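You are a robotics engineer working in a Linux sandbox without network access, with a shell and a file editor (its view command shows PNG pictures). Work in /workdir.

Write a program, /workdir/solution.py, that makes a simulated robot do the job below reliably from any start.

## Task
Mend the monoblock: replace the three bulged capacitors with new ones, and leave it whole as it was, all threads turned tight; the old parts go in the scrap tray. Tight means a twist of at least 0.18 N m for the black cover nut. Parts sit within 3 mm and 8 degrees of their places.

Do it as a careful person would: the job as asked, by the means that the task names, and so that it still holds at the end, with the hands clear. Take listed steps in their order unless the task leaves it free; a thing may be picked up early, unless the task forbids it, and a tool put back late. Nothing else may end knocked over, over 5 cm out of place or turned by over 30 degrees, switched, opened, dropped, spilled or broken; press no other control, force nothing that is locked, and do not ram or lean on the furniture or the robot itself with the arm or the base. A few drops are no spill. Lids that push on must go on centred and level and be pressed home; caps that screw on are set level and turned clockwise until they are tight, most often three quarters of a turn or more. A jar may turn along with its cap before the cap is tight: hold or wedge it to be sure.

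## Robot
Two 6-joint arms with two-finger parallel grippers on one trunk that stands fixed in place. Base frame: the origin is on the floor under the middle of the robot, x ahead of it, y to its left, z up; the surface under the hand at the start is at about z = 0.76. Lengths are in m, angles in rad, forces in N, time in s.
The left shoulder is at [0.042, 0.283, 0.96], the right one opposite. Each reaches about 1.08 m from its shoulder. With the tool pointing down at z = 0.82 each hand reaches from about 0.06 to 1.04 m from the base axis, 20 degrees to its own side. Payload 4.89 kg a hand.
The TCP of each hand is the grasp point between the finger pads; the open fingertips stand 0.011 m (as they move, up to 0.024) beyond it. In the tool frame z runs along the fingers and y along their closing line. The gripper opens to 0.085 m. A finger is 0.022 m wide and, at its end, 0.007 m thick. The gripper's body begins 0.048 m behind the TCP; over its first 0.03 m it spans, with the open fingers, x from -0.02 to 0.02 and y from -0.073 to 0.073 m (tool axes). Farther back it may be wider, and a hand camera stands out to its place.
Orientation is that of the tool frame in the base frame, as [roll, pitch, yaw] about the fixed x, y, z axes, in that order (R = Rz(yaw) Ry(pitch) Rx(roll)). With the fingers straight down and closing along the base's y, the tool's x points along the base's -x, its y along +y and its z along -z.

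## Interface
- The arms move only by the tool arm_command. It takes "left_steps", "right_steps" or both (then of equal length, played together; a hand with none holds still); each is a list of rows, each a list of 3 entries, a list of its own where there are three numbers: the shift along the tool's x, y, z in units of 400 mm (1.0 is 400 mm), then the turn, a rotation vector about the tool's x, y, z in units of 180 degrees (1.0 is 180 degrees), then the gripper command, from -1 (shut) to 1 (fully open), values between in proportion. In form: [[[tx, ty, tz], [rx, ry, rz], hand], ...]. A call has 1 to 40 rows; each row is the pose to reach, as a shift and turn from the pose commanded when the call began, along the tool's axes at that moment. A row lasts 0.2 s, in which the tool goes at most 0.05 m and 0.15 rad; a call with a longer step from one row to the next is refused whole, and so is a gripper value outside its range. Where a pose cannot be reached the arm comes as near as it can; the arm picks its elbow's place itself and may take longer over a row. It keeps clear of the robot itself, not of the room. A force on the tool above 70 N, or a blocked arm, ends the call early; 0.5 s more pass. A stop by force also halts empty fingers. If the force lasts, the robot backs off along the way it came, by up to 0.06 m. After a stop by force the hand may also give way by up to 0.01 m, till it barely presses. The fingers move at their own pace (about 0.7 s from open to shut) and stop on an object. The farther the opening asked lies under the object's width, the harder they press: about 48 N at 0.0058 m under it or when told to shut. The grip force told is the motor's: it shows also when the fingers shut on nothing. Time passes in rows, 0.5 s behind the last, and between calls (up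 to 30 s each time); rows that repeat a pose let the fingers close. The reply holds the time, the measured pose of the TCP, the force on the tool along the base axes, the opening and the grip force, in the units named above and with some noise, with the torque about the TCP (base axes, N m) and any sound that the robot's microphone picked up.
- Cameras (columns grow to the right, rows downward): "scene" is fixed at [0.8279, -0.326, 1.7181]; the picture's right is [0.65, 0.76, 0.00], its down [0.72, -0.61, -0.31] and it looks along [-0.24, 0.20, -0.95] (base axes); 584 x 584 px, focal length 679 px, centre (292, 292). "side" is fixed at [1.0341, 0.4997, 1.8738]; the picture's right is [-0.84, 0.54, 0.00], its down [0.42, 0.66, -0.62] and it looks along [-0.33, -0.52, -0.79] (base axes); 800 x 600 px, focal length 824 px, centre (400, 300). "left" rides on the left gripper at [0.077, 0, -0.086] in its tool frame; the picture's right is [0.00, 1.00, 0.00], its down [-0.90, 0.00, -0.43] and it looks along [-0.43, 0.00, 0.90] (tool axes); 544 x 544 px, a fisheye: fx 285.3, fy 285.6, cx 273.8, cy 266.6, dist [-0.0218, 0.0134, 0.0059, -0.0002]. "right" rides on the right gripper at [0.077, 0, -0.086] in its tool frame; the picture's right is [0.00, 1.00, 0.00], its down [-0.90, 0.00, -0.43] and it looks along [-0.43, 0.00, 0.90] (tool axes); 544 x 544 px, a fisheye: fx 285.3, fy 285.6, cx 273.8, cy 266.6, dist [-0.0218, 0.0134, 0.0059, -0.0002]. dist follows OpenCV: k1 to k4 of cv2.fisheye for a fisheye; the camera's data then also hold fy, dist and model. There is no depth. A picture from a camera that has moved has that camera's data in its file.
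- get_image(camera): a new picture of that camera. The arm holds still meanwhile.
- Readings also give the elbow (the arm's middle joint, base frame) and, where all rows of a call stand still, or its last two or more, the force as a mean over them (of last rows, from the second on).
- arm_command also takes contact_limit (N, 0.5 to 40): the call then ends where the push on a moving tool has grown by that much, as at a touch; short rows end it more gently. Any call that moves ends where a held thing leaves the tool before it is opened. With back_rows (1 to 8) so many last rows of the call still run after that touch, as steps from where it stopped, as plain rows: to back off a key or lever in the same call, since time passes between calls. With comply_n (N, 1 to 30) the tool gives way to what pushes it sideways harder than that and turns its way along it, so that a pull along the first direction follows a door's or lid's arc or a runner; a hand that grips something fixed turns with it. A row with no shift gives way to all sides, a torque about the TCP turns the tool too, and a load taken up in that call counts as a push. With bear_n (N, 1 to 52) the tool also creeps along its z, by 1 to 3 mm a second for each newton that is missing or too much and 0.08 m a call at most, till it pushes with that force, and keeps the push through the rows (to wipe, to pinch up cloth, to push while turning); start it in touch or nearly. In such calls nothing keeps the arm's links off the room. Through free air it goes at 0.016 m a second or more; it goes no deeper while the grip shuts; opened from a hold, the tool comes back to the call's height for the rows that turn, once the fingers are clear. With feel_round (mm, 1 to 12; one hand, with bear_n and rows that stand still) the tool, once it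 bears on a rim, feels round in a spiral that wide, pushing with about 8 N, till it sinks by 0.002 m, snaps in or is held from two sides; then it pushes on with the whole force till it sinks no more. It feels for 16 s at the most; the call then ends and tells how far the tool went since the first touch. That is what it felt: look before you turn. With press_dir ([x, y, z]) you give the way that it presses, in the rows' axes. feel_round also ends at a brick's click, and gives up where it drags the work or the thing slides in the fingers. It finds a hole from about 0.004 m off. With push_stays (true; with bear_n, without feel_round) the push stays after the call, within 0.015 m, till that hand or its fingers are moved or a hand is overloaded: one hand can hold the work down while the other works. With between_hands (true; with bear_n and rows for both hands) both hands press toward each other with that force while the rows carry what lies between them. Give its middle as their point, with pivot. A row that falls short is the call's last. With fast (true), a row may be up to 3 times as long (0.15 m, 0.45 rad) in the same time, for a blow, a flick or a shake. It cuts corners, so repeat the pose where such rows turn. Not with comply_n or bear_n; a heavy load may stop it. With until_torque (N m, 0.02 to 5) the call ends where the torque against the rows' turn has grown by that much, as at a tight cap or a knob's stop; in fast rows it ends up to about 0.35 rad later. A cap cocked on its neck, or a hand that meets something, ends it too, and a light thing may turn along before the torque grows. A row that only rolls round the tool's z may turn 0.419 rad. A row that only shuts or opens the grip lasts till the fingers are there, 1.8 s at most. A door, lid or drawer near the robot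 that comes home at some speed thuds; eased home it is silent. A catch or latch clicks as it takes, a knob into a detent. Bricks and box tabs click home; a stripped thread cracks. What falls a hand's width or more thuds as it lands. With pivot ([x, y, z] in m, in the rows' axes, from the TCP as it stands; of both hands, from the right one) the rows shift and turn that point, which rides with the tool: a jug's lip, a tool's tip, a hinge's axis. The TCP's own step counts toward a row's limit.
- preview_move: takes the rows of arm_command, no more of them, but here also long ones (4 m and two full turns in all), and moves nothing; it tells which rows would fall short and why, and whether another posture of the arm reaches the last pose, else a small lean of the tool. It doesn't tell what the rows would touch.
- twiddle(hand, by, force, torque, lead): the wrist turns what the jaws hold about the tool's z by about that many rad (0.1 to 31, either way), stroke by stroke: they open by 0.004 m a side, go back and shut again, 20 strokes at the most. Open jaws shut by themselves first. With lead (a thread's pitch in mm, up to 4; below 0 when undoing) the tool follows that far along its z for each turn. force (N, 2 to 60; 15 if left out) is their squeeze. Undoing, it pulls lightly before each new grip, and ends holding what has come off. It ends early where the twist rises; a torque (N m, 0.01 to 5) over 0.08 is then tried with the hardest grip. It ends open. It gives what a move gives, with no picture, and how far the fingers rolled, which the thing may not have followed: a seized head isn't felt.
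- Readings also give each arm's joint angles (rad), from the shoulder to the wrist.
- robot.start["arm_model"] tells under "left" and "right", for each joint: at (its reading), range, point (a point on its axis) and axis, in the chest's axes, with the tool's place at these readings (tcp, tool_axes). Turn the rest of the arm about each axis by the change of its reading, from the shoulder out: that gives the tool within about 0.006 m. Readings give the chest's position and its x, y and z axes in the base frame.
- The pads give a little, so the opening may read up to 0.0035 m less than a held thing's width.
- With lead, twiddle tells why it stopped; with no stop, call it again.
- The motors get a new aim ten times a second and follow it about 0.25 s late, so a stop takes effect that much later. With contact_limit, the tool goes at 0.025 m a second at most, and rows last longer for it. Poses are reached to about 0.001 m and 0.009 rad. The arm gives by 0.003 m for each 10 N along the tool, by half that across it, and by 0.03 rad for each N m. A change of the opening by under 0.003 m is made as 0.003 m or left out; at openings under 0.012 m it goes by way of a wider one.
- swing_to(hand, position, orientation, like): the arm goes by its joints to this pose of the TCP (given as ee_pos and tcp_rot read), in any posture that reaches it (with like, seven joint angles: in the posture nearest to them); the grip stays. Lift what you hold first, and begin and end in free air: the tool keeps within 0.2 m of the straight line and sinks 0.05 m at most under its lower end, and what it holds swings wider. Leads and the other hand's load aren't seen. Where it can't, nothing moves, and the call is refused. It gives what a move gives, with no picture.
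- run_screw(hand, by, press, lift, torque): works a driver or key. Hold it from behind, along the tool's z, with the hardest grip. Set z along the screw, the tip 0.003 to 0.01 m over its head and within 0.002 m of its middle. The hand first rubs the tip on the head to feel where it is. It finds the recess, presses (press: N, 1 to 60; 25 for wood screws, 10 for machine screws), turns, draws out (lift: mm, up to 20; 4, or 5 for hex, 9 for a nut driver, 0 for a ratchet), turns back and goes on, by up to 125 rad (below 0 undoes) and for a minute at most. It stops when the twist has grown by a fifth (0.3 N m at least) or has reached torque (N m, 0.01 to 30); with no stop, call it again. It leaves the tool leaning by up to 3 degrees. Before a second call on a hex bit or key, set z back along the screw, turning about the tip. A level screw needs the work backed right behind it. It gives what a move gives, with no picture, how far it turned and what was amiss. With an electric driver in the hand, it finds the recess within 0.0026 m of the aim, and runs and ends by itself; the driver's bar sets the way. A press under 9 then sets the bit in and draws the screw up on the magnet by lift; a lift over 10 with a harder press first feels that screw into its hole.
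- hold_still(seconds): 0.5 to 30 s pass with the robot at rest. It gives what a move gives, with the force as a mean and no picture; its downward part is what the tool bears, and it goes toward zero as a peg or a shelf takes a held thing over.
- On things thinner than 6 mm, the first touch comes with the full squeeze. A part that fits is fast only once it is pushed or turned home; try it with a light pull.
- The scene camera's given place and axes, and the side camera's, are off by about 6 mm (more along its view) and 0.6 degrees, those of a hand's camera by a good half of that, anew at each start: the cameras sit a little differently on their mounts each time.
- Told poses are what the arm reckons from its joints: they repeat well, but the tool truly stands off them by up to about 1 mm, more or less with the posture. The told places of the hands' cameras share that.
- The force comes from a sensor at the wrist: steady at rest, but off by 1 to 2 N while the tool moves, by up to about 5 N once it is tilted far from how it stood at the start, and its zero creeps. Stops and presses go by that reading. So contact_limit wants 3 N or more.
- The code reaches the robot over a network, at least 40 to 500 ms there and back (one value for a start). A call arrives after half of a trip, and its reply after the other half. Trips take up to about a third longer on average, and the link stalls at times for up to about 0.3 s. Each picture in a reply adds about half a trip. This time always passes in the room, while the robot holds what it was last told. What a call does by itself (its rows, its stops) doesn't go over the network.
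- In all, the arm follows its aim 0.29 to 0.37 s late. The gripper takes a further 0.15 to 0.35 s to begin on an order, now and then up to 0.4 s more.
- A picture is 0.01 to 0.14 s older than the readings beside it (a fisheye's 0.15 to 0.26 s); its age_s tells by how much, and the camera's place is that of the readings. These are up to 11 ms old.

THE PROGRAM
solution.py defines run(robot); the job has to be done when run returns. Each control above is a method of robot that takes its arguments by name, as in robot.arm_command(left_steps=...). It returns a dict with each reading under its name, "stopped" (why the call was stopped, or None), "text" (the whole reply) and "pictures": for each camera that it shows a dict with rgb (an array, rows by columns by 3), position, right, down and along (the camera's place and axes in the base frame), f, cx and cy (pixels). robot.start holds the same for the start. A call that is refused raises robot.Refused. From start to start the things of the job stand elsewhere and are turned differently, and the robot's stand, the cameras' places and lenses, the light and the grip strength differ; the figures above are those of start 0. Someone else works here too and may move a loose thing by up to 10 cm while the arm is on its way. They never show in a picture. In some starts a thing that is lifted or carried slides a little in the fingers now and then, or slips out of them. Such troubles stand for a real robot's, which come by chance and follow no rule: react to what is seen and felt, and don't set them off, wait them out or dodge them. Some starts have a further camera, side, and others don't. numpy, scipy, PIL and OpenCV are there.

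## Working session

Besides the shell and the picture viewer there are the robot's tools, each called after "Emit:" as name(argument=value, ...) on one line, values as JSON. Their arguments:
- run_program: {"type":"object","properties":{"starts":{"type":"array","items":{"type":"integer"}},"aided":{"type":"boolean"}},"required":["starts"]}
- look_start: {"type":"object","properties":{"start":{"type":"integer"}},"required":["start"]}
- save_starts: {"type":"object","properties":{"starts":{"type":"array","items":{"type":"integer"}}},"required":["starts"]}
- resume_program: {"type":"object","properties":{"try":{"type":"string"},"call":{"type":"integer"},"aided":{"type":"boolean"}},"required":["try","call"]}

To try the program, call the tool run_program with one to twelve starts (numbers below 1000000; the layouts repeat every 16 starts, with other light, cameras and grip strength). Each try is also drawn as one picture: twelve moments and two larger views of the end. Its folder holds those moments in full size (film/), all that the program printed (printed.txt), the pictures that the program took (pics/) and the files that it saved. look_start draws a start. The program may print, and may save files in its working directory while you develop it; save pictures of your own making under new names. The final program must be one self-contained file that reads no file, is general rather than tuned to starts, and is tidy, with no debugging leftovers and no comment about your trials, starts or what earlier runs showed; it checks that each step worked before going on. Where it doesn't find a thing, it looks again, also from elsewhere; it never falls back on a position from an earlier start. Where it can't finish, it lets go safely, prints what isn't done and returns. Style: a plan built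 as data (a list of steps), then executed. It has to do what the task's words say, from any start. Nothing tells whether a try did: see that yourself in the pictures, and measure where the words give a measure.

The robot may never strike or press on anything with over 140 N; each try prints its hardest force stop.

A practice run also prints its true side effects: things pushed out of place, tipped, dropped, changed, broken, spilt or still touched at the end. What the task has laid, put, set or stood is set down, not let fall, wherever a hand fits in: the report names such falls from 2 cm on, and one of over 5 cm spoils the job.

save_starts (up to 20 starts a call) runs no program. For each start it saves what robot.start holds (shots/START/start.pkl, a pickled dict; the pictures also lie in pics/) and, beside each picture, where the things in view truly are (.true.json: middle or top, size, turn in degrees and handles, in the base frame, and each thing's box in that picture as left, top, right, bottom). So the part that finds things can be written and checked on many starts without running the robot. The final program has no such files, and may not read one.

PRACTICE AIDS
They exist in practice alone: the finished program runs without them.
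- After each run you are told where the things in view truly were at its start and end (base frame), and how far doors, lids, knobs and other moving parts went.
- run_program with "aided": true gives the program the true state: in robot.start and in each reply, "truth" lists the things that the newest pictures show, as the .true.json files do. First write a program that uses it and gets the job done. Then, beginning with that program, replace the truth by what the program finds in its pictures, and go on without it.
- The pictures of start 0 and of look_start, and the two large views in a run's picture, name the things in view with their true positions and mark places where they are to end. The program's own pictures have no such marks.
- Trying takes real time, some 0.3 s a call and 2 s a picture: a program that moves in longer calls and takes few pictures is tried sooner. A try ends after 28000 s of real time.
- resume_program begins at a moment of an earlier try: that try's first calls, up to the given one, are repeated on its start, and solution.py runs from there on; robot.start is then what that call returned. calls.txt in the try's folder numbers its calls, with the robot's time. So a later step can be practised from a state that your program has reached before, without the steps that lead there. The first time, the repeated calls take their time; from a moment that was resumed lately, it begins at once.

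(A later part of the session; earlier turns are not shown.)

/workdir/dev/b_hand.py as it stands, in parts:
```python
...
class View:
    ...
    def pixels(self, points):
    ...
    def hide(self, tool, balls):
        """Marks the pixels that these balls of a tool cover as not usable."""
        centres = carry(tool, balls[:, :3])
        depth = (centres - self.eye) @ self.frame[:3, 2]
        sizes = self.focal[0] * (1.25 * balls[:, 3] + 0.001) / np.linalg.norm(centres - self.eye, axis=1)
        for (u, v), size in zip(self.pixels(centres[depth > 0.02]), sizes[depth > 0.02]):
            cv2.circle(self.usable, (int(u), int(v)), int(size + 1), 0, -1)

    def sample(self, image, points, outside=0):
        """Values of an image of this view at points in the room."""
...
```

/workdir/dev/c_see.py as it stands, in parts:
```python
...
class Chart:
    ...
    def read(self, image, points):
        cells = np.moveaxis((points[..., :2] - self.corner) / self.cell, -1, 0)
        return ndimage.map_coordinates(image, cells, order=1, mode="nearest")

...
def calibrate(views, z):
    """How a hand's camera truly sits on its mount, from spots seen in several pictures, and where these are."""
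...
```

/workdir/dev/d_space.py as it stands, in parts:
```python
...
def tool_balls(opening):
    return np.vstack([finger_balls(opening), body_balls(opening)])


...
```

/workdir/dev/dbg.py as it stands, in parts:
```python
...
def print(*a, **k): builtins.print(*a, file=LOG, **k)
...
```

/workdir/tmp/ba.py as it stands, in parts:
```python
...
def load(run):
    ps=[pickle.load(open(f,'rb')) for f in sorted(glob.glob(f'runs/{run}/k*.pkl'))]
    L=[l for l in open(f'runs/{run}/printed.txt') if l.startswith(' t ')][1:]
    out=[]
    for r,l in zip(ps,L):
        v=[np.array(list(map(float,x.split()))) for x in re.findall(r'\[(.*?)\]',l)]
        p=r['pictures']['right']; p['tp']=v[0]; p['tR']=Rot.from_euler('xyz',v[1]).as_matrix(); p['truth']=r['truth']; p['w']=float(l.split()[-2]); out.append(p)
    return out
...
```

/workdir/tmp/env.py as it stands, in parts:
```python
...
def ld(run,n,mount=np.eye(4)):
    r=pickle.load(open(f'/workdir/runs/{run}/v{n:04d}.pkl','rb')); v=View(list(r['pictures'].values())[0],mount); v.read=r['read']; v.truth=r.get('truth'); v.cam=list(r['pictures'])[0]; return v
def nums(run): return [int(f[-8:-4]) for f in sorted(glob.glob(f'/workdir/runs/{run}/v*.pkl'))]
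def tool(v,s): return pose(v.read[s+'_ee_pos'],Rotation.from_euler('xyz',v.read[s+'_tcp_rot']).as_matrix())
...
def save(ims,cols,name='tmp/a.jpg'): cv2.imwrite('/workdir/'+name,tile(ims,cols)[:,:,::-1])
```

```bash
cd /workdir && cat dev/d_space.py dev/dbg.py dev/x3.py tmp/env.py tmp/fake.py
```

```text
# ---------------------------------------------------------------- room to move

def block(frame, half_x, half_y, top, x=0.0, y=0.0, rounding=0.0):
    """An upright solid on the bench, given in a frame: place, heading, half sizes, corner radius, top."""
    place = carry(frame, (x, y, top))
    return vec(place[:2], yaw_of(frame), half_x, half_y, rounding, place[2])


def post(frame, radius, top, x=0.0, y=0.0):
    return block(frame, radius, radius, top, x, y, radius)


def outline_distance(solid, points):
    x, y, yaw, half_x, half_y, rounding, _ = solid
    dx, dy = points[..., 0] - x, points[..., 1] - y
    u = np.abs(dx * np.cos(yaw) + dy * np.sin(yaw)) - half_x + rounding
    v = np.abs(dy * np.cos(yaw) - dx * np.sin(yaw)) - half_y + rounding
    return corner_distance(u, v) - rounding


def corner_distance(u, v):
    return np.hypot(np.maximum(u, 0), np.maximum(v, 0)) + np.minimum(np.maximum(u, v), 0)


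class Room:
    """What stands on the bench: named solids, and outlines of unnamed clutter at a few heights."""

    FAR = 0.03

    def __init__(self):
        self.solids, self.clutter, self.chart = {}, [], None

    def gaps(self, points, radii, skip=()):
        """How far each ball is from the nearest thing, up to FAR."""
        flat, radii = points.reshape(-1, 3), np.broadcast_to(radii, points.shape[:-1]).reshape(-1)
        gap, low = np.full(len(flat), self.FAR), flat[:, 2] - radii
        lo, hi = flat.min(0) - 0.1, flat.max(0) + 0.1
        for name, solids in self.solids.items():
            for solid in solids if name not in skip else ():
                size = np.hypot(solid[3], solid[4])
                if (solid[:2] > lo[:2] - size).all() and (solid[:2] < hi[:2] + size).all():
                    k = np.flatnonzero(low < solid[6] + self.FAR)
                    away = corner_distance(outline_distance(solid, flat[k]), flat[k, 2] - solid[6])
                    gap[k] = np.minimum(gap[k], away - radii[k])
        for top, distance in self.clutter if "clutter" not in skip else ():
            k = np.flatnonzero(low < top + self.FAR)
            away = corner_distance(self.chart.read(distance, flat[k]), flat[k, 2] - top)
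            gap[k] = np.minimum(gap[k], away - radii[k])
        return gap.reshape(points.shape[:-1])

    def clearance(self, tools, balls, skip=()):
        """The least gap of a set of balls at each tool pose."""
        return self.gaps(carry(np.asarray(tools), balls[:, :3]), balls[:, 3], skip).min(-1)

    def arm_clearance(self, chain, tools):
        joints = chain.links(chain.joints(tools)[0])[1]
        return self.gaps(joints, 0.07).min(-1)


def tip_depth(opening):
    """How far the fingertips stand beyond the TCP."""
    return np.sqrt(0.0575 ** 2 - (opening / 2 - 0.0057) ** 2) - 0.0335


def finger_balls(opening):
    half, tip = opening / 2, tip_depth(opening)
    one = np.vstack([grid(np.linspace(-0.01, 0.01, 5), [half + 0.001, half + 0.006], [tip - 0.001], [0.001]),
                     grid([-0.0075, 0, 0.0075], [half + 0.0035], tip - np.arange(0.006, 0.037, 0.0075), [0.0035]),
                     grid([-0.004, 0.004], [half + 0.007], tip - vec(0.015, 0.024, 0.033), [0.005])])
    return np.vstack([one, one * [1, -1, 1, 1]])


def body_balls(opening):
    half, tip = opening / 2, tip_depth(opening)
    knuckle, heel = vec(half + 0.005, tip - 0.043), vec(half + 0.022, tip - 0.05)
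    outer = vec(min(0.056 + 0.33 * half, 0.062), -0.064 - 0.58 * half)
    links = [(0.007, (knuckle + heel) / 2)] + [(0.007, p) for p in np.linspace(heel, outer, 5)]
    links += [(0.012, p) for p in np.linspace(knuckle, (0.0127, -0.083), 4)]
    one = np.array([(side * x, y, z, 0.0075) for x, (y, z) in links for side in (-1, 1)])
    rim = heading(np.arange(12) * np.pi / 6) * 0.03 - UP * 0.113
    camera = carry(pose((0.0825, 0, -0.101), spin([0, -0.445, 0])), grid(*[[-0.007, 0.007]] * 3))
    return np.vstack([one, one * [1, -1, 1, 1],
                      grid([0], [-0.022, 0, 0.022], [-0.07, -0.09], [0.02]),
                      np.c_[rim, np.full(12, 0.009)], grid([0], [0], [-0.14, -0.17, -0.2], [0.041]),
                      grid([-0.049, -0.035], [-0.011, 0.011], [-0.092, -0.104, -0.116], [0.0075]),
                      np.c_[camera, np.full(8, 0.008)], [(0.048, 0, -0.12, 0.008), (0.063, 0, -0.113, 0.008)]])


def tool_balls(opening):
    return np.vstack([finger_balls(opening), body_balls(opening)])


def route(room, hand, goal, margin=0.014):
    """The lowest clear way to a pose: up, across, down."""
    chain, start, balls = hand.chain, hand.aim, hand.balls()
    ends = room.clearance([start, goal], balls)
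    low = min(start[2, 3], goal[2, 3])
    for level in low + np.arange(0, 0.24, 0.012):
        a, b = (shifted(t, UP * max(0, level - t[2, 3])) for t in (start, goal))
        legs = [straight(start, a), chain.swing(a, b), straight(b, goal)]
        path, need = [start], []
        for leg, least in zip(legs, (min(margin, ends[0] - 0.001), min(margin, ends.min() + 0.004), min(margin, ends[1] - 0.001))):
            for t in leg:
                t = t if t is leg[-1] and leg is legs[-1] else chain.within_reach(t, 0.003)
                if not np.allclose(t, path[-1], atol=1e-5):
                    steps = straight(path[-1], t, 0.048, 0.147)
                    path += steps
                    need += [least] * len(steps)
        if not need:
            return []
        fine = [(t, least) for a, b, least in zip(path, path[1:], need) for t in straight(a, b, 0.012, 0.07)]
        tools, need = np.array([t for t, _ in fine]), np.array([least for _, least in fine])
        if ((room.clearance(tools, balls) >= need).all() and (room.arm_clearance(chain, tools) > 0).all()
                and (chain.joints(tools)[1] > 0).all()):
            return path[1:]
    raise Trouble("there is no clear way for the arm")


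import pickle, time
np.set_printoptions(precision=4, suppress=True, linewidth=170)
LOG = open('log.txt', 'w', buffering=1)
import builtins
def print(*a, **k): builtins.print(*a, file=LOG, **k)
_call = Link.call
TRUTH = [None]
COUNT = [0]
def _logged(self, name, **a):
    r = _call(self, name, **a)
    COUNT[0] += 1
    if 'truth' in r and r['truth']: TRUTH[0] = r['truth']
    if name == 'get_image':
        d = dict(r); d['read'] = {k: v for k, v in self.last.items() if k not in ('pictures', 'truth', 'arm_model')}
        pickle.dump(d, open('v%04d.pkl' % COUNT[0], 'wb'))
        print('   [%d] pic %s' % (COUNT[0], a['camera']))
    else:
        s = a.get('hand') or ('left' if 'left_steps' in a else 'right')
        extra = [l for l in r['text'].split('\n') if not l.startswith(('stops so far', 'left_', 'right_', 't:', 'chest', 'right joints', 'left joints'))]
        opt = {k: v for k, v in a.items() if not k.endswith('steps') and k not in ('hand', 'press_dir')}
        print('   [%d] %.1f %s n%d' % (COUNT[0], r['t'], s[0].upper(), len(a.get(s + '_steps', []))), r[s + '_ee_pos'], r[s + '_tcp_rot'], 'F', r[s + '_force'], 'T', r[s + '_ft_torque'],
              'w', r[s + '_grip_width'], r[s + '_grip_force'], opt or '', extra or '')
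    return r
Link.call = _logged
def things(name): return [t for t in TRUTH[0] if name in t['name'] and 'centre' in t]
def tr(*words):
    for t in TRUTH[0]:
        if any(w in t['name'] for w in words): print('      T', *t.values())
def go(h, p, yaw=0, tilt=0, cant=0, w=None, rest=2, **k):
    if w is not None: h.opening = w
    T = pose(p, fingers_down(yaw, tilt, cant))
    assert h.chain.joints(T)[1] > 0.002, ('reach', p)
    return h.play(h.chain.swing(h.aim, T) + [T] * rest, **k)
SURVEY = [(-0.14, -0.27, 0.27, 0.0, 0.0), (-0.19, -0.13, 0.22, 0.1, -0.5), (-0.12, -0.03, 0.27, 0.8, 0.1), (-0.03, -0.27, 0.22, 1.4, -0.45),
          (0.0, -0.12, 0.29, 1.7, 0.45), (0.10, -0.24, 0.25, 2.7, 0.1), (0.11, -0.04, 0.26, 2.8, 0.5)]
def run(robot):
    link=Link(robot); R=Hand(link,'right'); L=Hand(link,'left'); TRUTH[0]=robot.start['truth']
    C=np.array(things('cover')[0]['centre']); C[2]=0.772
    room=Room(); F=pose(C)
    room.solids['table']=[block(F,1,1,0.03)]; room.solids['cover']=[block(F,0.08,0.12,0.1)]
    park=lambda h: pose([0.5,-h.chain.sign*0.45,1.05],fingers_down())
    for h,o in ((L,R),(R,L)):
        o.play(route(room,o,park(o)))
        s=h.chain.sign
        for x,y,z,yaw,tilt in SURVEY:
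            A=fingers_down(s*yaw,tilt); T=pose(C+[x,s*y,z]-A@h.camera[:3,3],A)
            T2=h.chain.within_reach(T,0.01); print('pulled',(T2-T)[:3,3])
            h.play(route(room,h,T2)+[T2]*2); h.look()
import pickle,glob,sys,time,json,os
for f in os.environ.get('PARTS','a_core b_hand c_see d_space e_job').split():
    if os.path.exists(f'/workdir/dev/{f}.py'): exec(compile(open(f'/workdir/dev/{f}.py').read(),f'dev/{f}.py','exec'))
np.set_printoptions(precision=4,suppress=True,linewidth=170)
def ld(run,n,mount=np.eye(4)):
    r=pickle.load(open(f'/workdir/runs/{run}/v{n:04d}.pkl','rb')); v=View(list(r['pictures'].values())[0],mount); v.read=r['read']; v.truth=r.get('truth'); v.cam=list(r['pictures'])[0]; return v
def nums(run): return [int(f[-8:-4]) for f in sorted(glob.glob(f'/workdir/runs/{run}/v*.pkl'))]
def tool(v,s): return pose(v.read[s+'_ee_pos'],Rotation.from_euler('xyz',v.read[s+'_tcp_rot']).as_matrix())
def tile(ims,cols):
    h=max(i.shape[0] for i in ims); w=max(i.shape[1] for i in ims)
    ims=[cv2.copyMakeBorder(i,0,h-i.shape[0],0,w-i.shape[1],0) for i in ims]
    while len(ims)%cols: ims.append(np.zeros_like(ims[0]))
    return np.vstack([np.hstack(ims[i:i+cols]) for i in range(0,len(ims),cols)])
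def save(ims,cols,name='tmp/a.jpg'): cv2.imwrite('/workdir/'+name,tile(ims,cols)[:,:,::-1])
# kinematic stand-in for the robot, to catch errors before a real run
import pickle,json,glob,sys,numpy as np,os
from scipy.spatial.transform import Rotation as Rot
class Fake:
    class Refused(Exception): pass
    def __init__(s,n):
        s.start=pickle.load(open(f'/workdir/shots/{n}/start.pkl','rb')); s.start['truth']=[t for f in glob.glob(f'/workdir/shots/{n}/pics/*.true.json') for t in json.load(open(f))['things']]
        s.r={k:v for k,v in s.start.items() if k!='pictures'}; s.r['text']=''
    def arm_command(s,**a):
        for side in('left','right'):
            if side+'_steps' in a:
                p=np.array(s.r[side+'_ee_pos']); R=Rot.from_euler('xyz',s.r[side+'_tcp_rot']); lp=np.zeros(3); lr=Rot.identity()
                for t,r,g in a[side+'_steps']:
                    t=np.array(t)*0.4; r=Rot.from_rotvec(np.array(r)*np.pi)
                    assert np.linalg.norm(t-lp)<=0.05 and (r*lr.inv()).magnitude()<=0.15,(t-lp,(r*lr.inv()).magnitude()); lp,lr=t,r
                s.r=dict(s.r); s.r[side+'_ee_pos']=(p+R.apply(t)).round(5); s.r[side+'_tcp_rot']=(R*r).as_euler('xyz').round(5); s.r['t']+=0.5+0.2*len(a[side+'_steps']); s.r[side+'_grip_width']=(g+1)/2*0.085
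        return s.r
    def get_image(s,camera): return {'pictures':{camera:s.start['pictures'][camera]},'stopped':None,'text':''}
if __name__=='__main__':
    os.makedirs('/tmp/fake',exist_ok=True); os.chdir('/tmp/fake')
    for n in sys.argv[1:]:
        g={}; exec(compile(open('/workdir/solution.py').read(),'solution.py','exec'),g); g['run'](Fake(int(n))); print(open('log.txt').read()[-1800:])
```

View /workdir/start0/pics/000_scene.png

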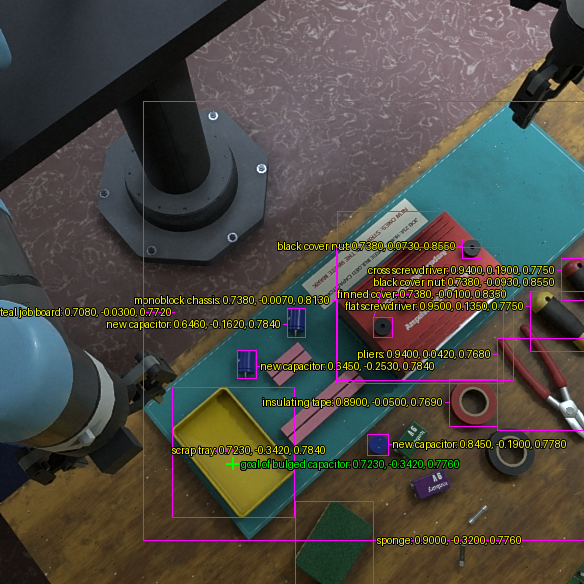

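```bash
cd /workdir && cat > tmp/t.py <<'E'
exec(open('tmp/env.py').read())
run='013_start1'
vs=[ld(run,n) for n in nums(run)]
print(nums(run))
save([cv2.resize(v.rgb,(400,400),interpolation=cv2.INTER_AREA) for v in vs],5)
for t in vs[-1].truth: print(t)
E
python3 tmp/t.py
```

```text
[3, 5, 7, 9, 11, 13, 15, 18, 20, 22, 24, 26, 28, 30]
{'name': 'finned cover', 'centre': [0.738, -0.06, 0.835], 'size': [0.2, 0.13, 0.066], 'yaw': -90.0, 'tilt': 0, 'foot_top_z': [0.802, 0.868]}
{'name': 'new capacitor', 'centre': [0.641, -0.3, 0.784], 'size': [0.025, 0.025, 0.037], 'yaw': 63.0, 'tilt': 90, 'foot_top_z': [0.772, 0.797]}
{'name': 'new capacitor', 'centre': [0.84, -0.198, 0.772], 'size': [0.025, 0.025, 0.037], 'yaw': -6.0, 'tilt': 90, 'foot_top_z': [0.755, 0.79]}
{'name': 'new capacitor', 'centre': [0.644, 0.015, 0.784], 'size': [0.025, 0.025, 0.037], 'yaw': 39.0, 'tilt': 90, 'foot_top_z': [0.772, 0.797]}
{'name': 'black cover nut', 'centre': [0.738, 0.023, 0.855], 'size': [0.024, 0.024, 0.014], 'yaw': -90.0, 'tilt': 0, 'foot_top_z': [0.848, 0.862]}
{'name': 'black cover nut', 'centre': [0.738, -0.143, 0.855], 'size': [0.024, 0.024, 0.014], 'yaw': -90.0, 'tilt': 0, 'foot_top_z': [0.848, 0.862]}
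{'name': 'scrap tray', 'top': [0.723, -0.392, 0.776], 'size': [0.086, 0.14], 'yaw': -90.0}
{'name': 'monoblock chassis', 'centre': [0.738, -0.057, 0.813], 'size': [0.207, 0.13, 0.083], 'yaw': -90.0, 'tilt': 0, 'foot_top_z': [0.772, 0.855]}
{'name': 'insulating tape', 'centre': [0.89, -0.1, 0.769], 'size': [0.062, 0.062, 0.019], 'yaw': -90.0, 'tilt': 0, 'foot_top_z': [0.76, 0.779]}
{'name': 'teal job board', 'centre': [0.708, -0.08, 0.772], 'size': [0.74, 0.23, 0.025], 'yaw': -90.0, 'tilt': 0, 'foot_top_z': [0.76, 0.785]}
{'name': 'block battery', 'centre': [0.87, -0.202, 0.768], 'size': [0.049, 0.026, 0.017], 'yaw': -81.0, 'tilt': 0, 'foot_top_z': [0.76, 0.777]}
{'name': 'pliers', 'centre': [0.94, -0.008, 0.768], 'size': [0.173, 0.04, 0.016], 'yaw': -10.0, 'tilt': 1, 'foot_top_z': [0.758, 0.777], 'handles': [[0.901, 0.007, 0.767]]}
{'name': 'insulating tape', 'centre': [0.97, -0.11, 0.769], 'size': [0.062, 0.062, 0.019], 'yaw': -90.0, 'tilt': 0, 'foot_top_z': [0.76, 0.779]}
{'name': 'block battery', 'centre': [0.929, -0.222, 0.768], 'size': [0.049, 0.026, 0.017], 'yaw': -110.0, 'tilt': 0, 'foot_top_z': [0.76, 0.777]}
{'name': 'flat screwdriver', 'centre': [0.95, 0.085, 0.775], 'size': [0.214, 0.034, 0.031], 'yaw': 5.0, 'tilt': 0, 'foot_top_z': [0.76, 0.791], 'handles': [[0.89, 0.08, 0.775]]}
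{'name': 'glass fuse', 'centre': [1.0, -0.2, 0.763], 'size': [0.032, 0.006, 0.006], 'yaw': -90.0, 'tilt': 0, 'foot_top_z': [0.76, 0.766]}
```

View /workdir/tmp/a.jpg

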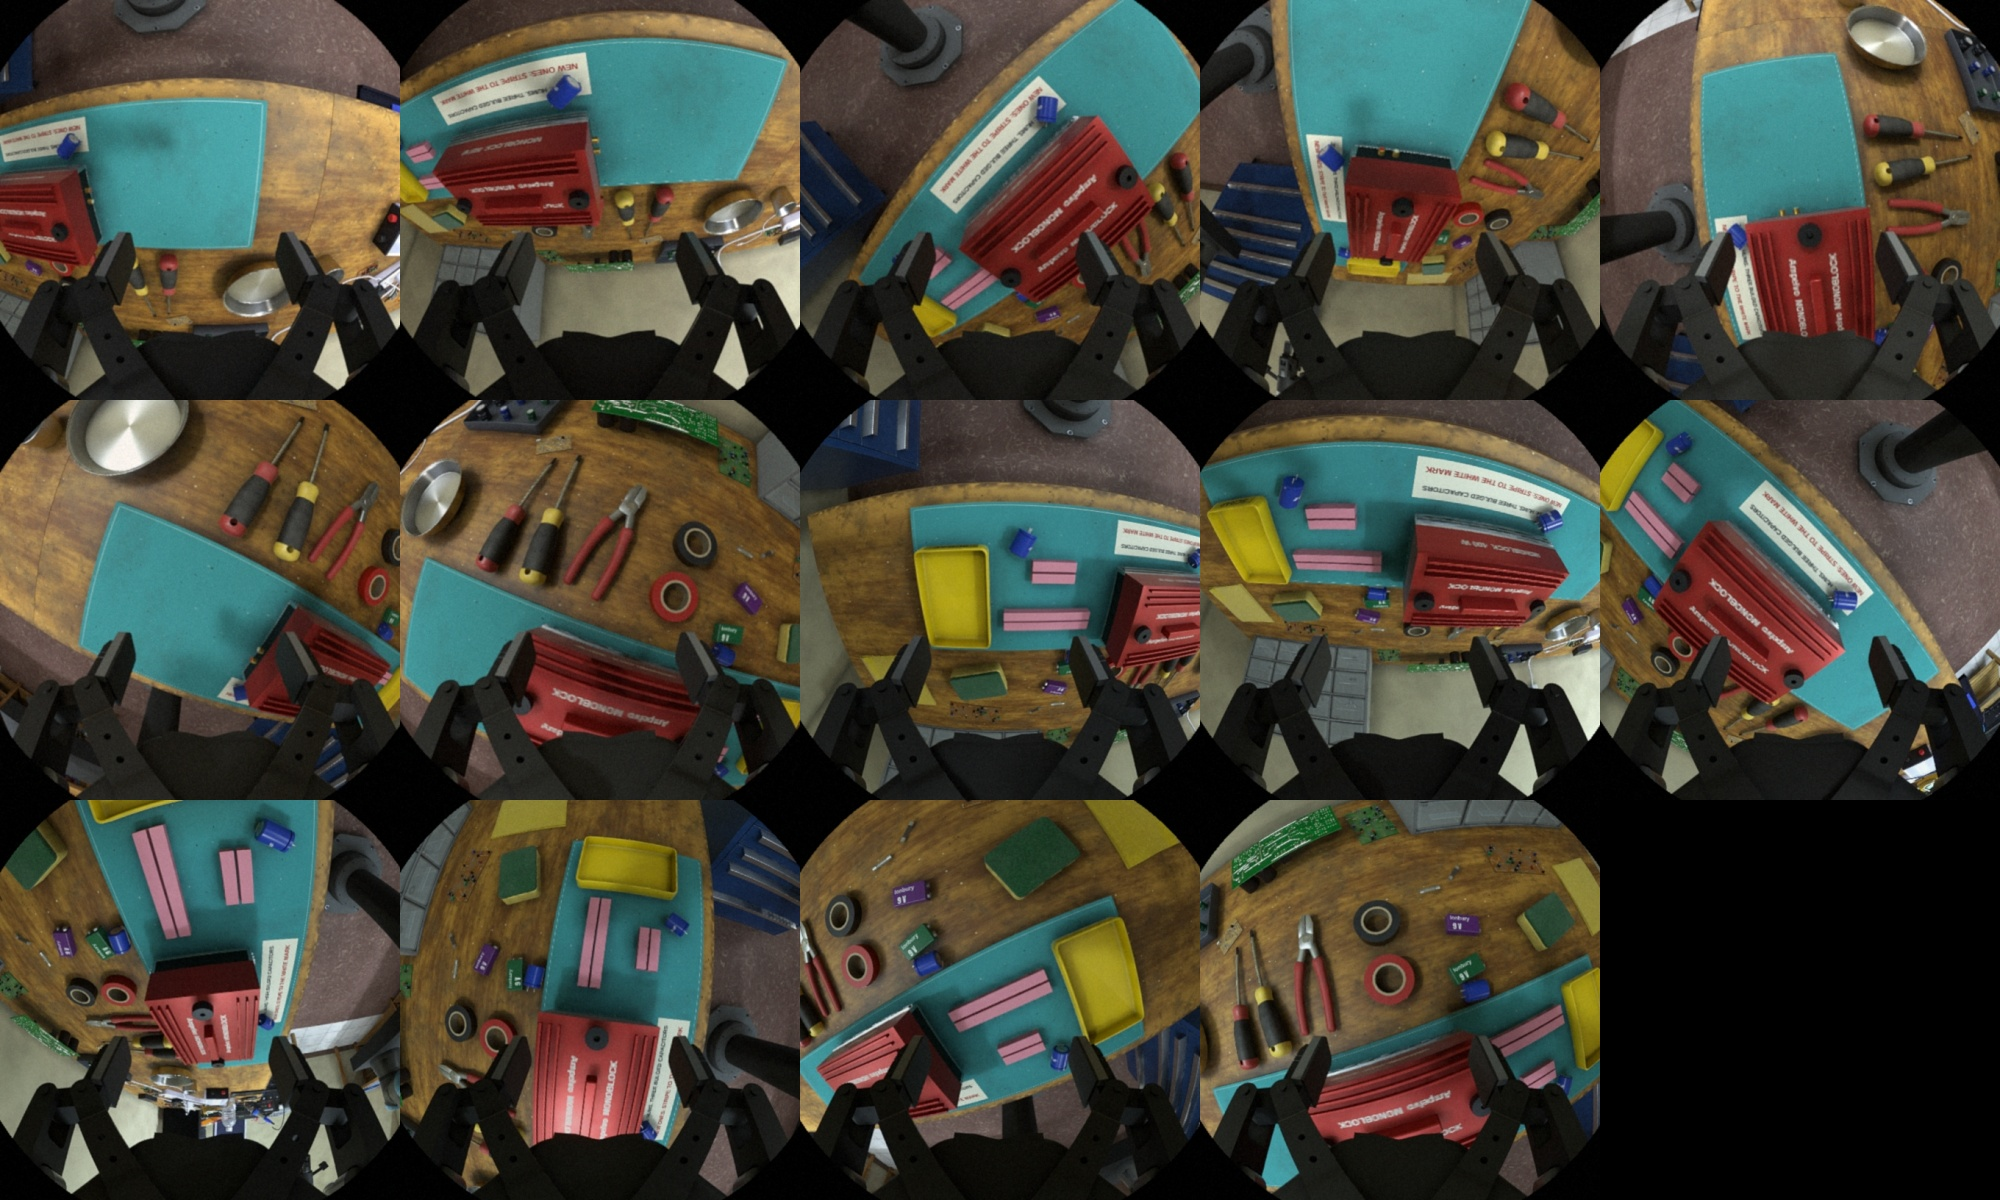

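```bash
cd /workdir && cat > tmp/t_cal.py <<'E'
exec(open('tmp/env.py').read())
out={}
for s in (1,2,4,7,8,9,10,11,12,13,14,15):
    run=f'013_start{s}'
    vs=[ld(run,n) for n in nums(run)]
    for side in ('left','right'):
        t0=time.time()
        sub=[v for v in vs if v.cam==side]
        for v in sub: v.hide(tool(v,side),tool_balls(0.085))
        m,spots=calibrate(sub,0.765)
        out[s,side]=m
        z=spots[:,2]
        h,e=np.histogram(z,np.arange(0.745,0.79,0.0005)); h=ndimage.gaussian_filter1d(h.astype(float),1.5)
        pk=[(round(e[i]+0.00025,4),int(h[i])) for i in range(1,len(h)-1) if h[i]>h[i-1] and h[i]>=h[i+1] and h[i]>3]
        print(s,side,m[:3,3]*1000,np.degrees(Rotation.from_matrix(m[:3,:3]).as_rotvec()),len(spots),pk,round(time.time()-t0,1))
pickle.dump(out,open('tmp/mounts.pkl','wb'))
E
python3 tmp/t_cal.py
```

```text
1 left [-2.1326 -0.1461  4.647 ] [-0.0513 -0.2141 -0.0185] 340 [(np.float64(0.7597), 36), (np.float64(0.7712), 21)] 1.2
1 right [ 1.5199 -3.1156  1.0007] [ 0.141  -0.0308  0.1076] 624 [(np.float64(0.7597), 42), (np.float64(0.7722), 48), (np.float64(0.7762), 13), (np.float64(0.7847), 8)] 1.1
2 left [ 0.8527 -1.019  -2.7554] [ 0.1602 -0.4463  0.6472] 366 [(np.float64(0.7582), 31), (np.float64(0.7712), 21)] 1.1
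2 right [2.117  1.425  1.3858] [-0.1114 -0.0619 -0.0538] 644 [(np.float64(0.7602), 68), (np.float64(0.7727), 30), (np.float64(0.7772), 8), (np.float64(0.7847), 5)] 1.1
4 left [1.3824 1.1956 0.0534] [ 0.4241 -0.1304 -0.1118] 833 [(np.float64(0.7597), 86), (np.float64(0.7712), 72)] 1.2
4 right [ 3.5009  1.3342 -3.6704] [ 0.1366 -0.034   0.1804] 927 [(np.float64(0.7597), 110), (np.float64(0.7727), 49), (np.float64(0.7772), 9), (np.float64(0.7847), 11)] 1.1
7 left [-1.2592  5.4671  5.343 ] [ 0.218   0.0923 -0.096 ] 659 [(np.float64(0.7602), 64), (np.float64(0.7717), 58)] 1.2
7 right [-1.4909  2.7914  6.5838] [ 0.0579 -0.2094  0.0912] 617 [(np.float64(0.7597), 49), (np.float64(0.7732), 33), (np.float64(0.7767), 8), (np.float64(0.7842), 7)] 1.2
8 left [-1.5999  1.7214  0.8988] [0.0683 0.1874 0.0814] 526 [(np.float64(0.7597), 58), (np.float64(0.7717), 33)] 1.2
8 right [-0.1108 -2.0732  3.2215] [-0.2613  0.1569  0.2535] 514 [(np.float64(0.7602), 47), (np.float64(0.7727), 32), (np.float64(0.7772), 10), (np.float64(0.7852), 5)] 1.1
9 left [-2.5379 -2.5794  2.969 ] [-0.1126  0.0286 -0.0293] 534 [(np.float64(0.7602), 54), (np.float64(0.7717), 33)] 1.1
9 right [-0.4553  0.5271 -5.5089] [-0.3309  0.0868 -0.0578] 612 [(np.float64(0.7602), 57), (np.float64(0.7727), 38), (np.float64(0.7772), 10), (np.float64(0.7852), 10)] 1.1
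10 left [1.3242 3.2119 1.541 ] [-0.0695 -0.0974  0.2199] 777 [(np.float64(0.7607), 84), (np.float64(0.7722), 59)] 1.2
10 right [-1.5574  0.1864 -4.4951] [-0.4451  0.0104  0.0433] 506 [(np.float64(0.7602), 35), (np.float64(0.7717), 13), (np.float64(0.7777), 9), (np.float64(0.7842), 9)] 1.0
11 left [ 0.3154 -5.5565 -8.4759] [-0.2125  0.1343 -0.1344] 629 [(np.float64(0.7602), 48), (np.float64(0.7722), 56)] 1.1
11 right [1.5885 0.8853 5.0698] [-0.2083 -0.0218  0.5904] 666 [(np.float64(0.7607), 76), (np.float64(0.7732), 27), (np.float64(0.7777), 9), (np.float64(0.7852), 5)] 1.0
12 left [ 0.7898  2.7558 -0.7034] [ 0.059  -0.0416 -0.2073] 806 [(np.float64(0.7597), 78), (np.float64(0.7722), 62)] 1.1
12 right [ 3.1963  0.1131 -0.9243] [-0.313   0.1084 -0.333 ] 960 [(np.float64(0.7602), 126), (np.float64(0.7722), 49), (np.float64(0.7772), 14), (np.float64(0.7847), 14)] 1.3
13 left [-1.4133  0.1066  2.0394] [-0.0828 -0.2513 -0.0858] 665 [(np.float64(0.7597), 68), (np.float64(0.7717), 58)] 1.4
13 right [-0.4372  0.7399 -1.2668] [-0.1446 -0.2044  0.0077] 689 [(np.float64(0.7602), 56), (np.float64(0.7727), 45), (np.float64(0.7777), 14), (np.float64(0.7847), 9)] 1.3
14 left [-1.8371 -1.7061 -0.0483] [ 0.2161 -0.1026  0.2694] 901 [(np.float64(0.7592), 104), (np.float64(0.7712), 68)] 1.1
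14 right [-1.3231  0.676  -5.6857] [ 0.1327 -0.265  -0.0472] 1069 [(np.float64(0.7597), 113), (np.float64(0.7717), 67), (np.float64(0.7767), 14), (np.float64(0.7842), 14)] 1.2
15 left [ 0.7622  3.694  -2.3333] [-0.0294  0.0766  0.2399] 716 [(np.float64(0.7612), 73), (np.float64(0.7727), 49)] 1.2
15 right [-0.183  -0.4698  3.1282] [-0.1839  0.1933 -0.4061] 611 [(np.float64(0.7602), 50), (np.float64(0.7722), 30), (np.float64(0.7772), 12), (np.float64(0.7847), 7)] 1.2
```

```bash
cd /workdir && ls runs/005_start0/pics runs/007_start0/pics runs/008_start0/pics runs/010_start0/pics | grep png | tr '\n' ' '; python3 - <<'E'
exec(open('tmp/env.py').read())
fs=[glob.glob(f'runs/{r}_start0/pics/{n}_*.png')[0] for r,n in (('005','030'),('005','036'),('005','063'),('007','085'),('008','106'),('008','128'))]
save([cv2.imread(f)[:,:,::-1] for f in fs],3)
E
grep -n -i twiddle -A3 runs/004_start0/printed.txt | head -30; cat runs/004_start0/calls.txt | head -30
```

```text
030_right.png 033_right.png 036_right.png 038_right.png 043_right.png 047_right.png 050_right.png 053_right.png 063_right.png 065_right.png 077_side.png 079_right.png 085_right.png 087_right.png 090_right.png 092_right.png 094_scene.png 095_scene.png 098_right.png 106_right.png 113_right.png 115_right.png 117_right.png 126_right.png 128_right.png 134_right.png 137_right.png 096_scene.png 136_right.png 147_left.png 148_side.png 149_right.png 154_right.png 155_scene.png 163_right.png 225_right.png 1:twiddle t 217.1 p [ 0.7379 -0.0932  0.8884] rot [-3.136e+00  2.000e-03 -2.270e-01] F [ 0.5 -0.3 -0.2] T [0.05 0.06 0.01] w 0.0239 47.5 stop it has come off its thread and is still held []
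2-     ['fingers rolled: -3.142', 'strokes: 2', 'stopped: it has come off its thread and is still held']
3-      T {'name': 'black cover nut', 'centre': [0.738, 0.073, 0.855], 'size': [0.024, 0.024, 0.014], 'yaw': -90.0, 'tilt': 0, 'foot_top_z': [0.848, 0.862]}
4-      T {'name': 'black cover nut', 'centre': [0.738, -0.093, 0.866], 'size': [0.024, 0.024, 0.014], 'yaw': 78.0, 'tilt': 1, 'foot_top_z': [0.859, 0.873]}
1 1.9 s arm_command
2 1.9 s get_image
3 3.1 s arm_command
4 3.1 s get_image
5 4.4 s arm_command
6 4.5 s get_image
7 5.6 s arm_command
8 6.9 s arm_command
9 7.0 s get_image
10 8.5 s arm_command
11 8.5 s get_image
12 8.6 s get_image
13 71.6 s twiddle
14 71.7 s get_image
15 135.1 s twiddle
16 135.2 s get_image
17 198.8 s twiddle
18 198.8 s get_image
19 217.1 s twiddle
20 217.2 s get_image
21 218.1 s arm_command
22 218.1 s get_image
23 219.7 s arm_command
24 219.7 s get_image
25 220.6 s arm_command
26 220.7 s get_image
27 222.0 s arm_command
28 223.3 s arm_command
29 223.3 s get_image
```

View /workdir/tmp/a.jpg

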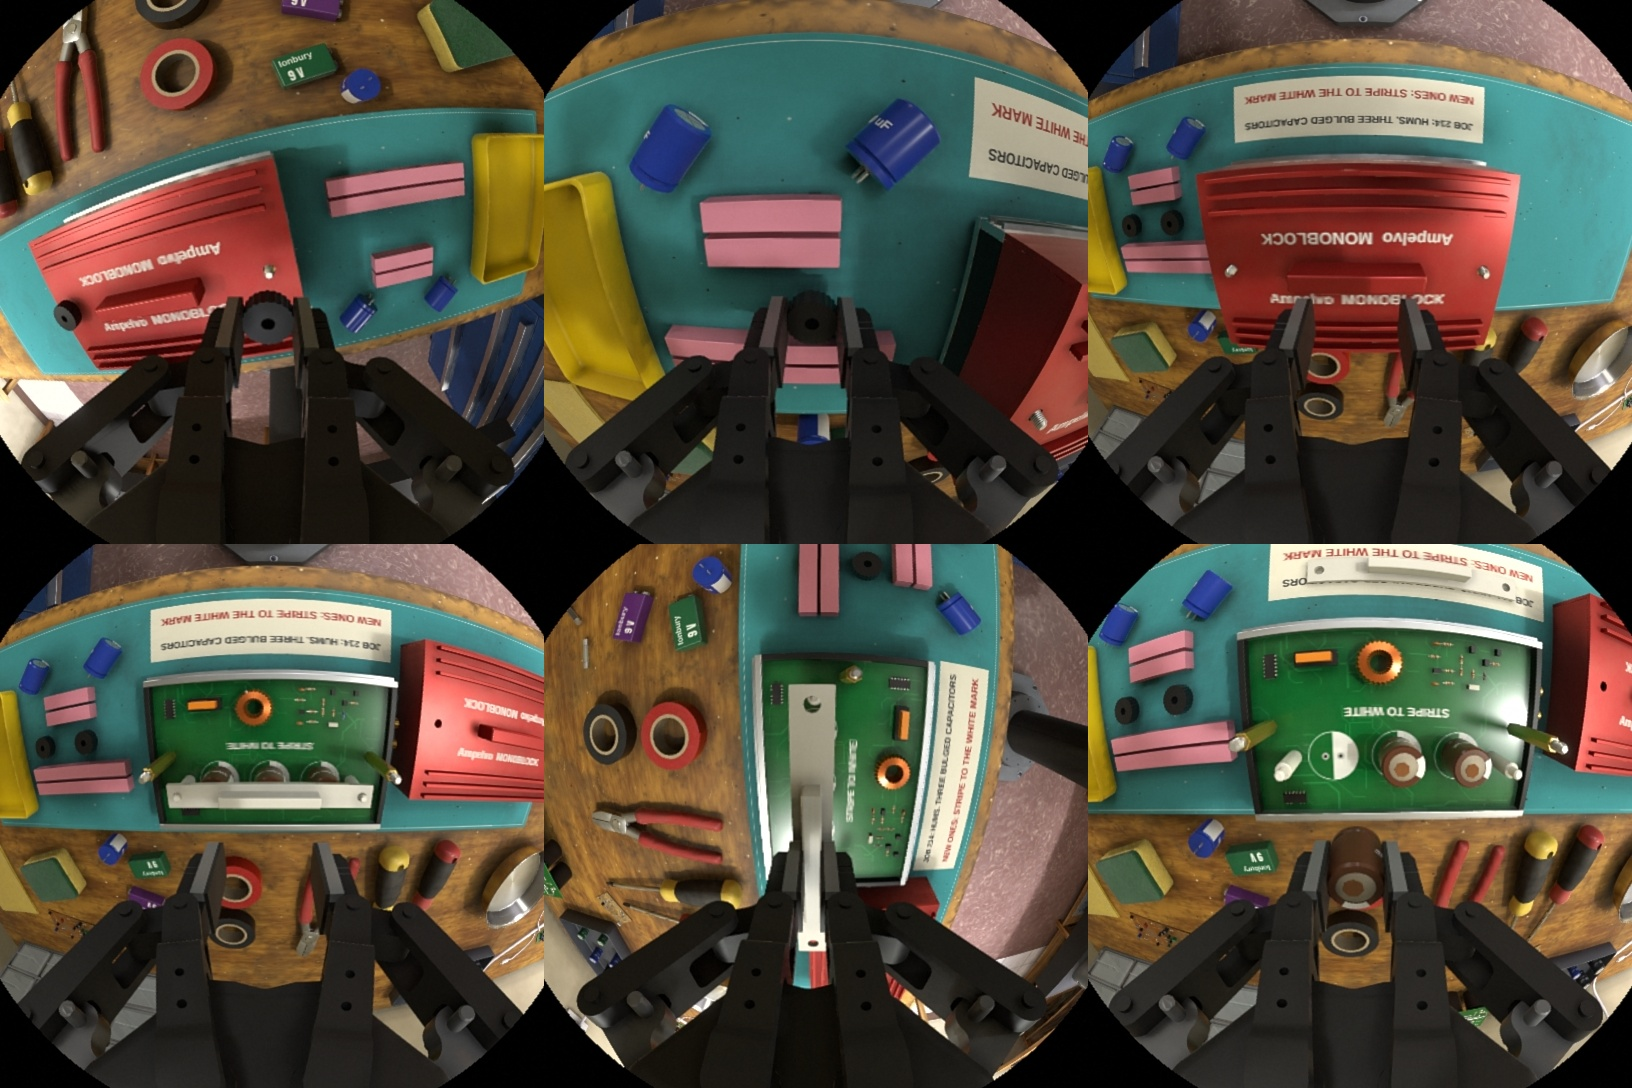

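```bash
cd /workdir && cat > tmp/t.py <<'E'
exec(open('tmp/env.py').read())
M=pickle.load(open('tmp/mounts.pkl','rb'))
ims=[]
for s in (11,13,4):
    run=f'013_start{s}'
    vs=[ld(run,n) for n in nums(run)]
    for v in vs: v.frame=v.told@M[s,v.cam]; v.hide(tool(v,v.cam),tool_balls(0.085))
    caps={tuple(t['centre']):t for v in vs for t in v.truth if t['name']=='new capacitor'}
    for c,t in caps.items():
        print(s,c,t['yaw'],t['tilt'])
        c=np.array(c); o=sorted([v for v in vs if v.sample(v.usable,c[None])[0]],key=lambda v:np.linalg.norm(v.eye-c))[:7]
        row=[]
        for v in o:
            u=v.pixels(c); row.append(cv2.resize(cv2.getRectSubPix(v.rgb,(64,64),tuple(u.astype(float))),(150,150),interpolation=cv2.INTER_CUBIC))
        ims+=row+[np.zeros((150,150,3),np.uint8)]*(7-len(row))
save(ims,7)
ims=[]
for n in (7,10,14,20,61,66,69,78,82,88):
    v=ld('012_start0',n); ims.append(cv2.resize(v.rgb[190:400,170:380],(315,315),interpolation=cv2.INTER_CUBIC))
save(ims,5,'tmp/b.jpg')
E
python3 tmp/t.py
```

```text
11 (0.986, -0.2, 0.778) -106.0 180
11 (0.78, -0.14, 0.785) -10.0 90
11 (0.787, -0.296, 0.785) 14.0 90
13 (0.886, 0.026, 0.772) 1.0 90
13 (0.689, -0.155, 0.784) 68.0 90
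13 (0.808, -0.246, 0.796) -94.0 0
4 (0.732, -0.107, 0.784) 113.0 90
4 (0.709, -0.171, 0.784) 89.0 90
4 (0.899, -0.144, 0.784) 29.0 90
```

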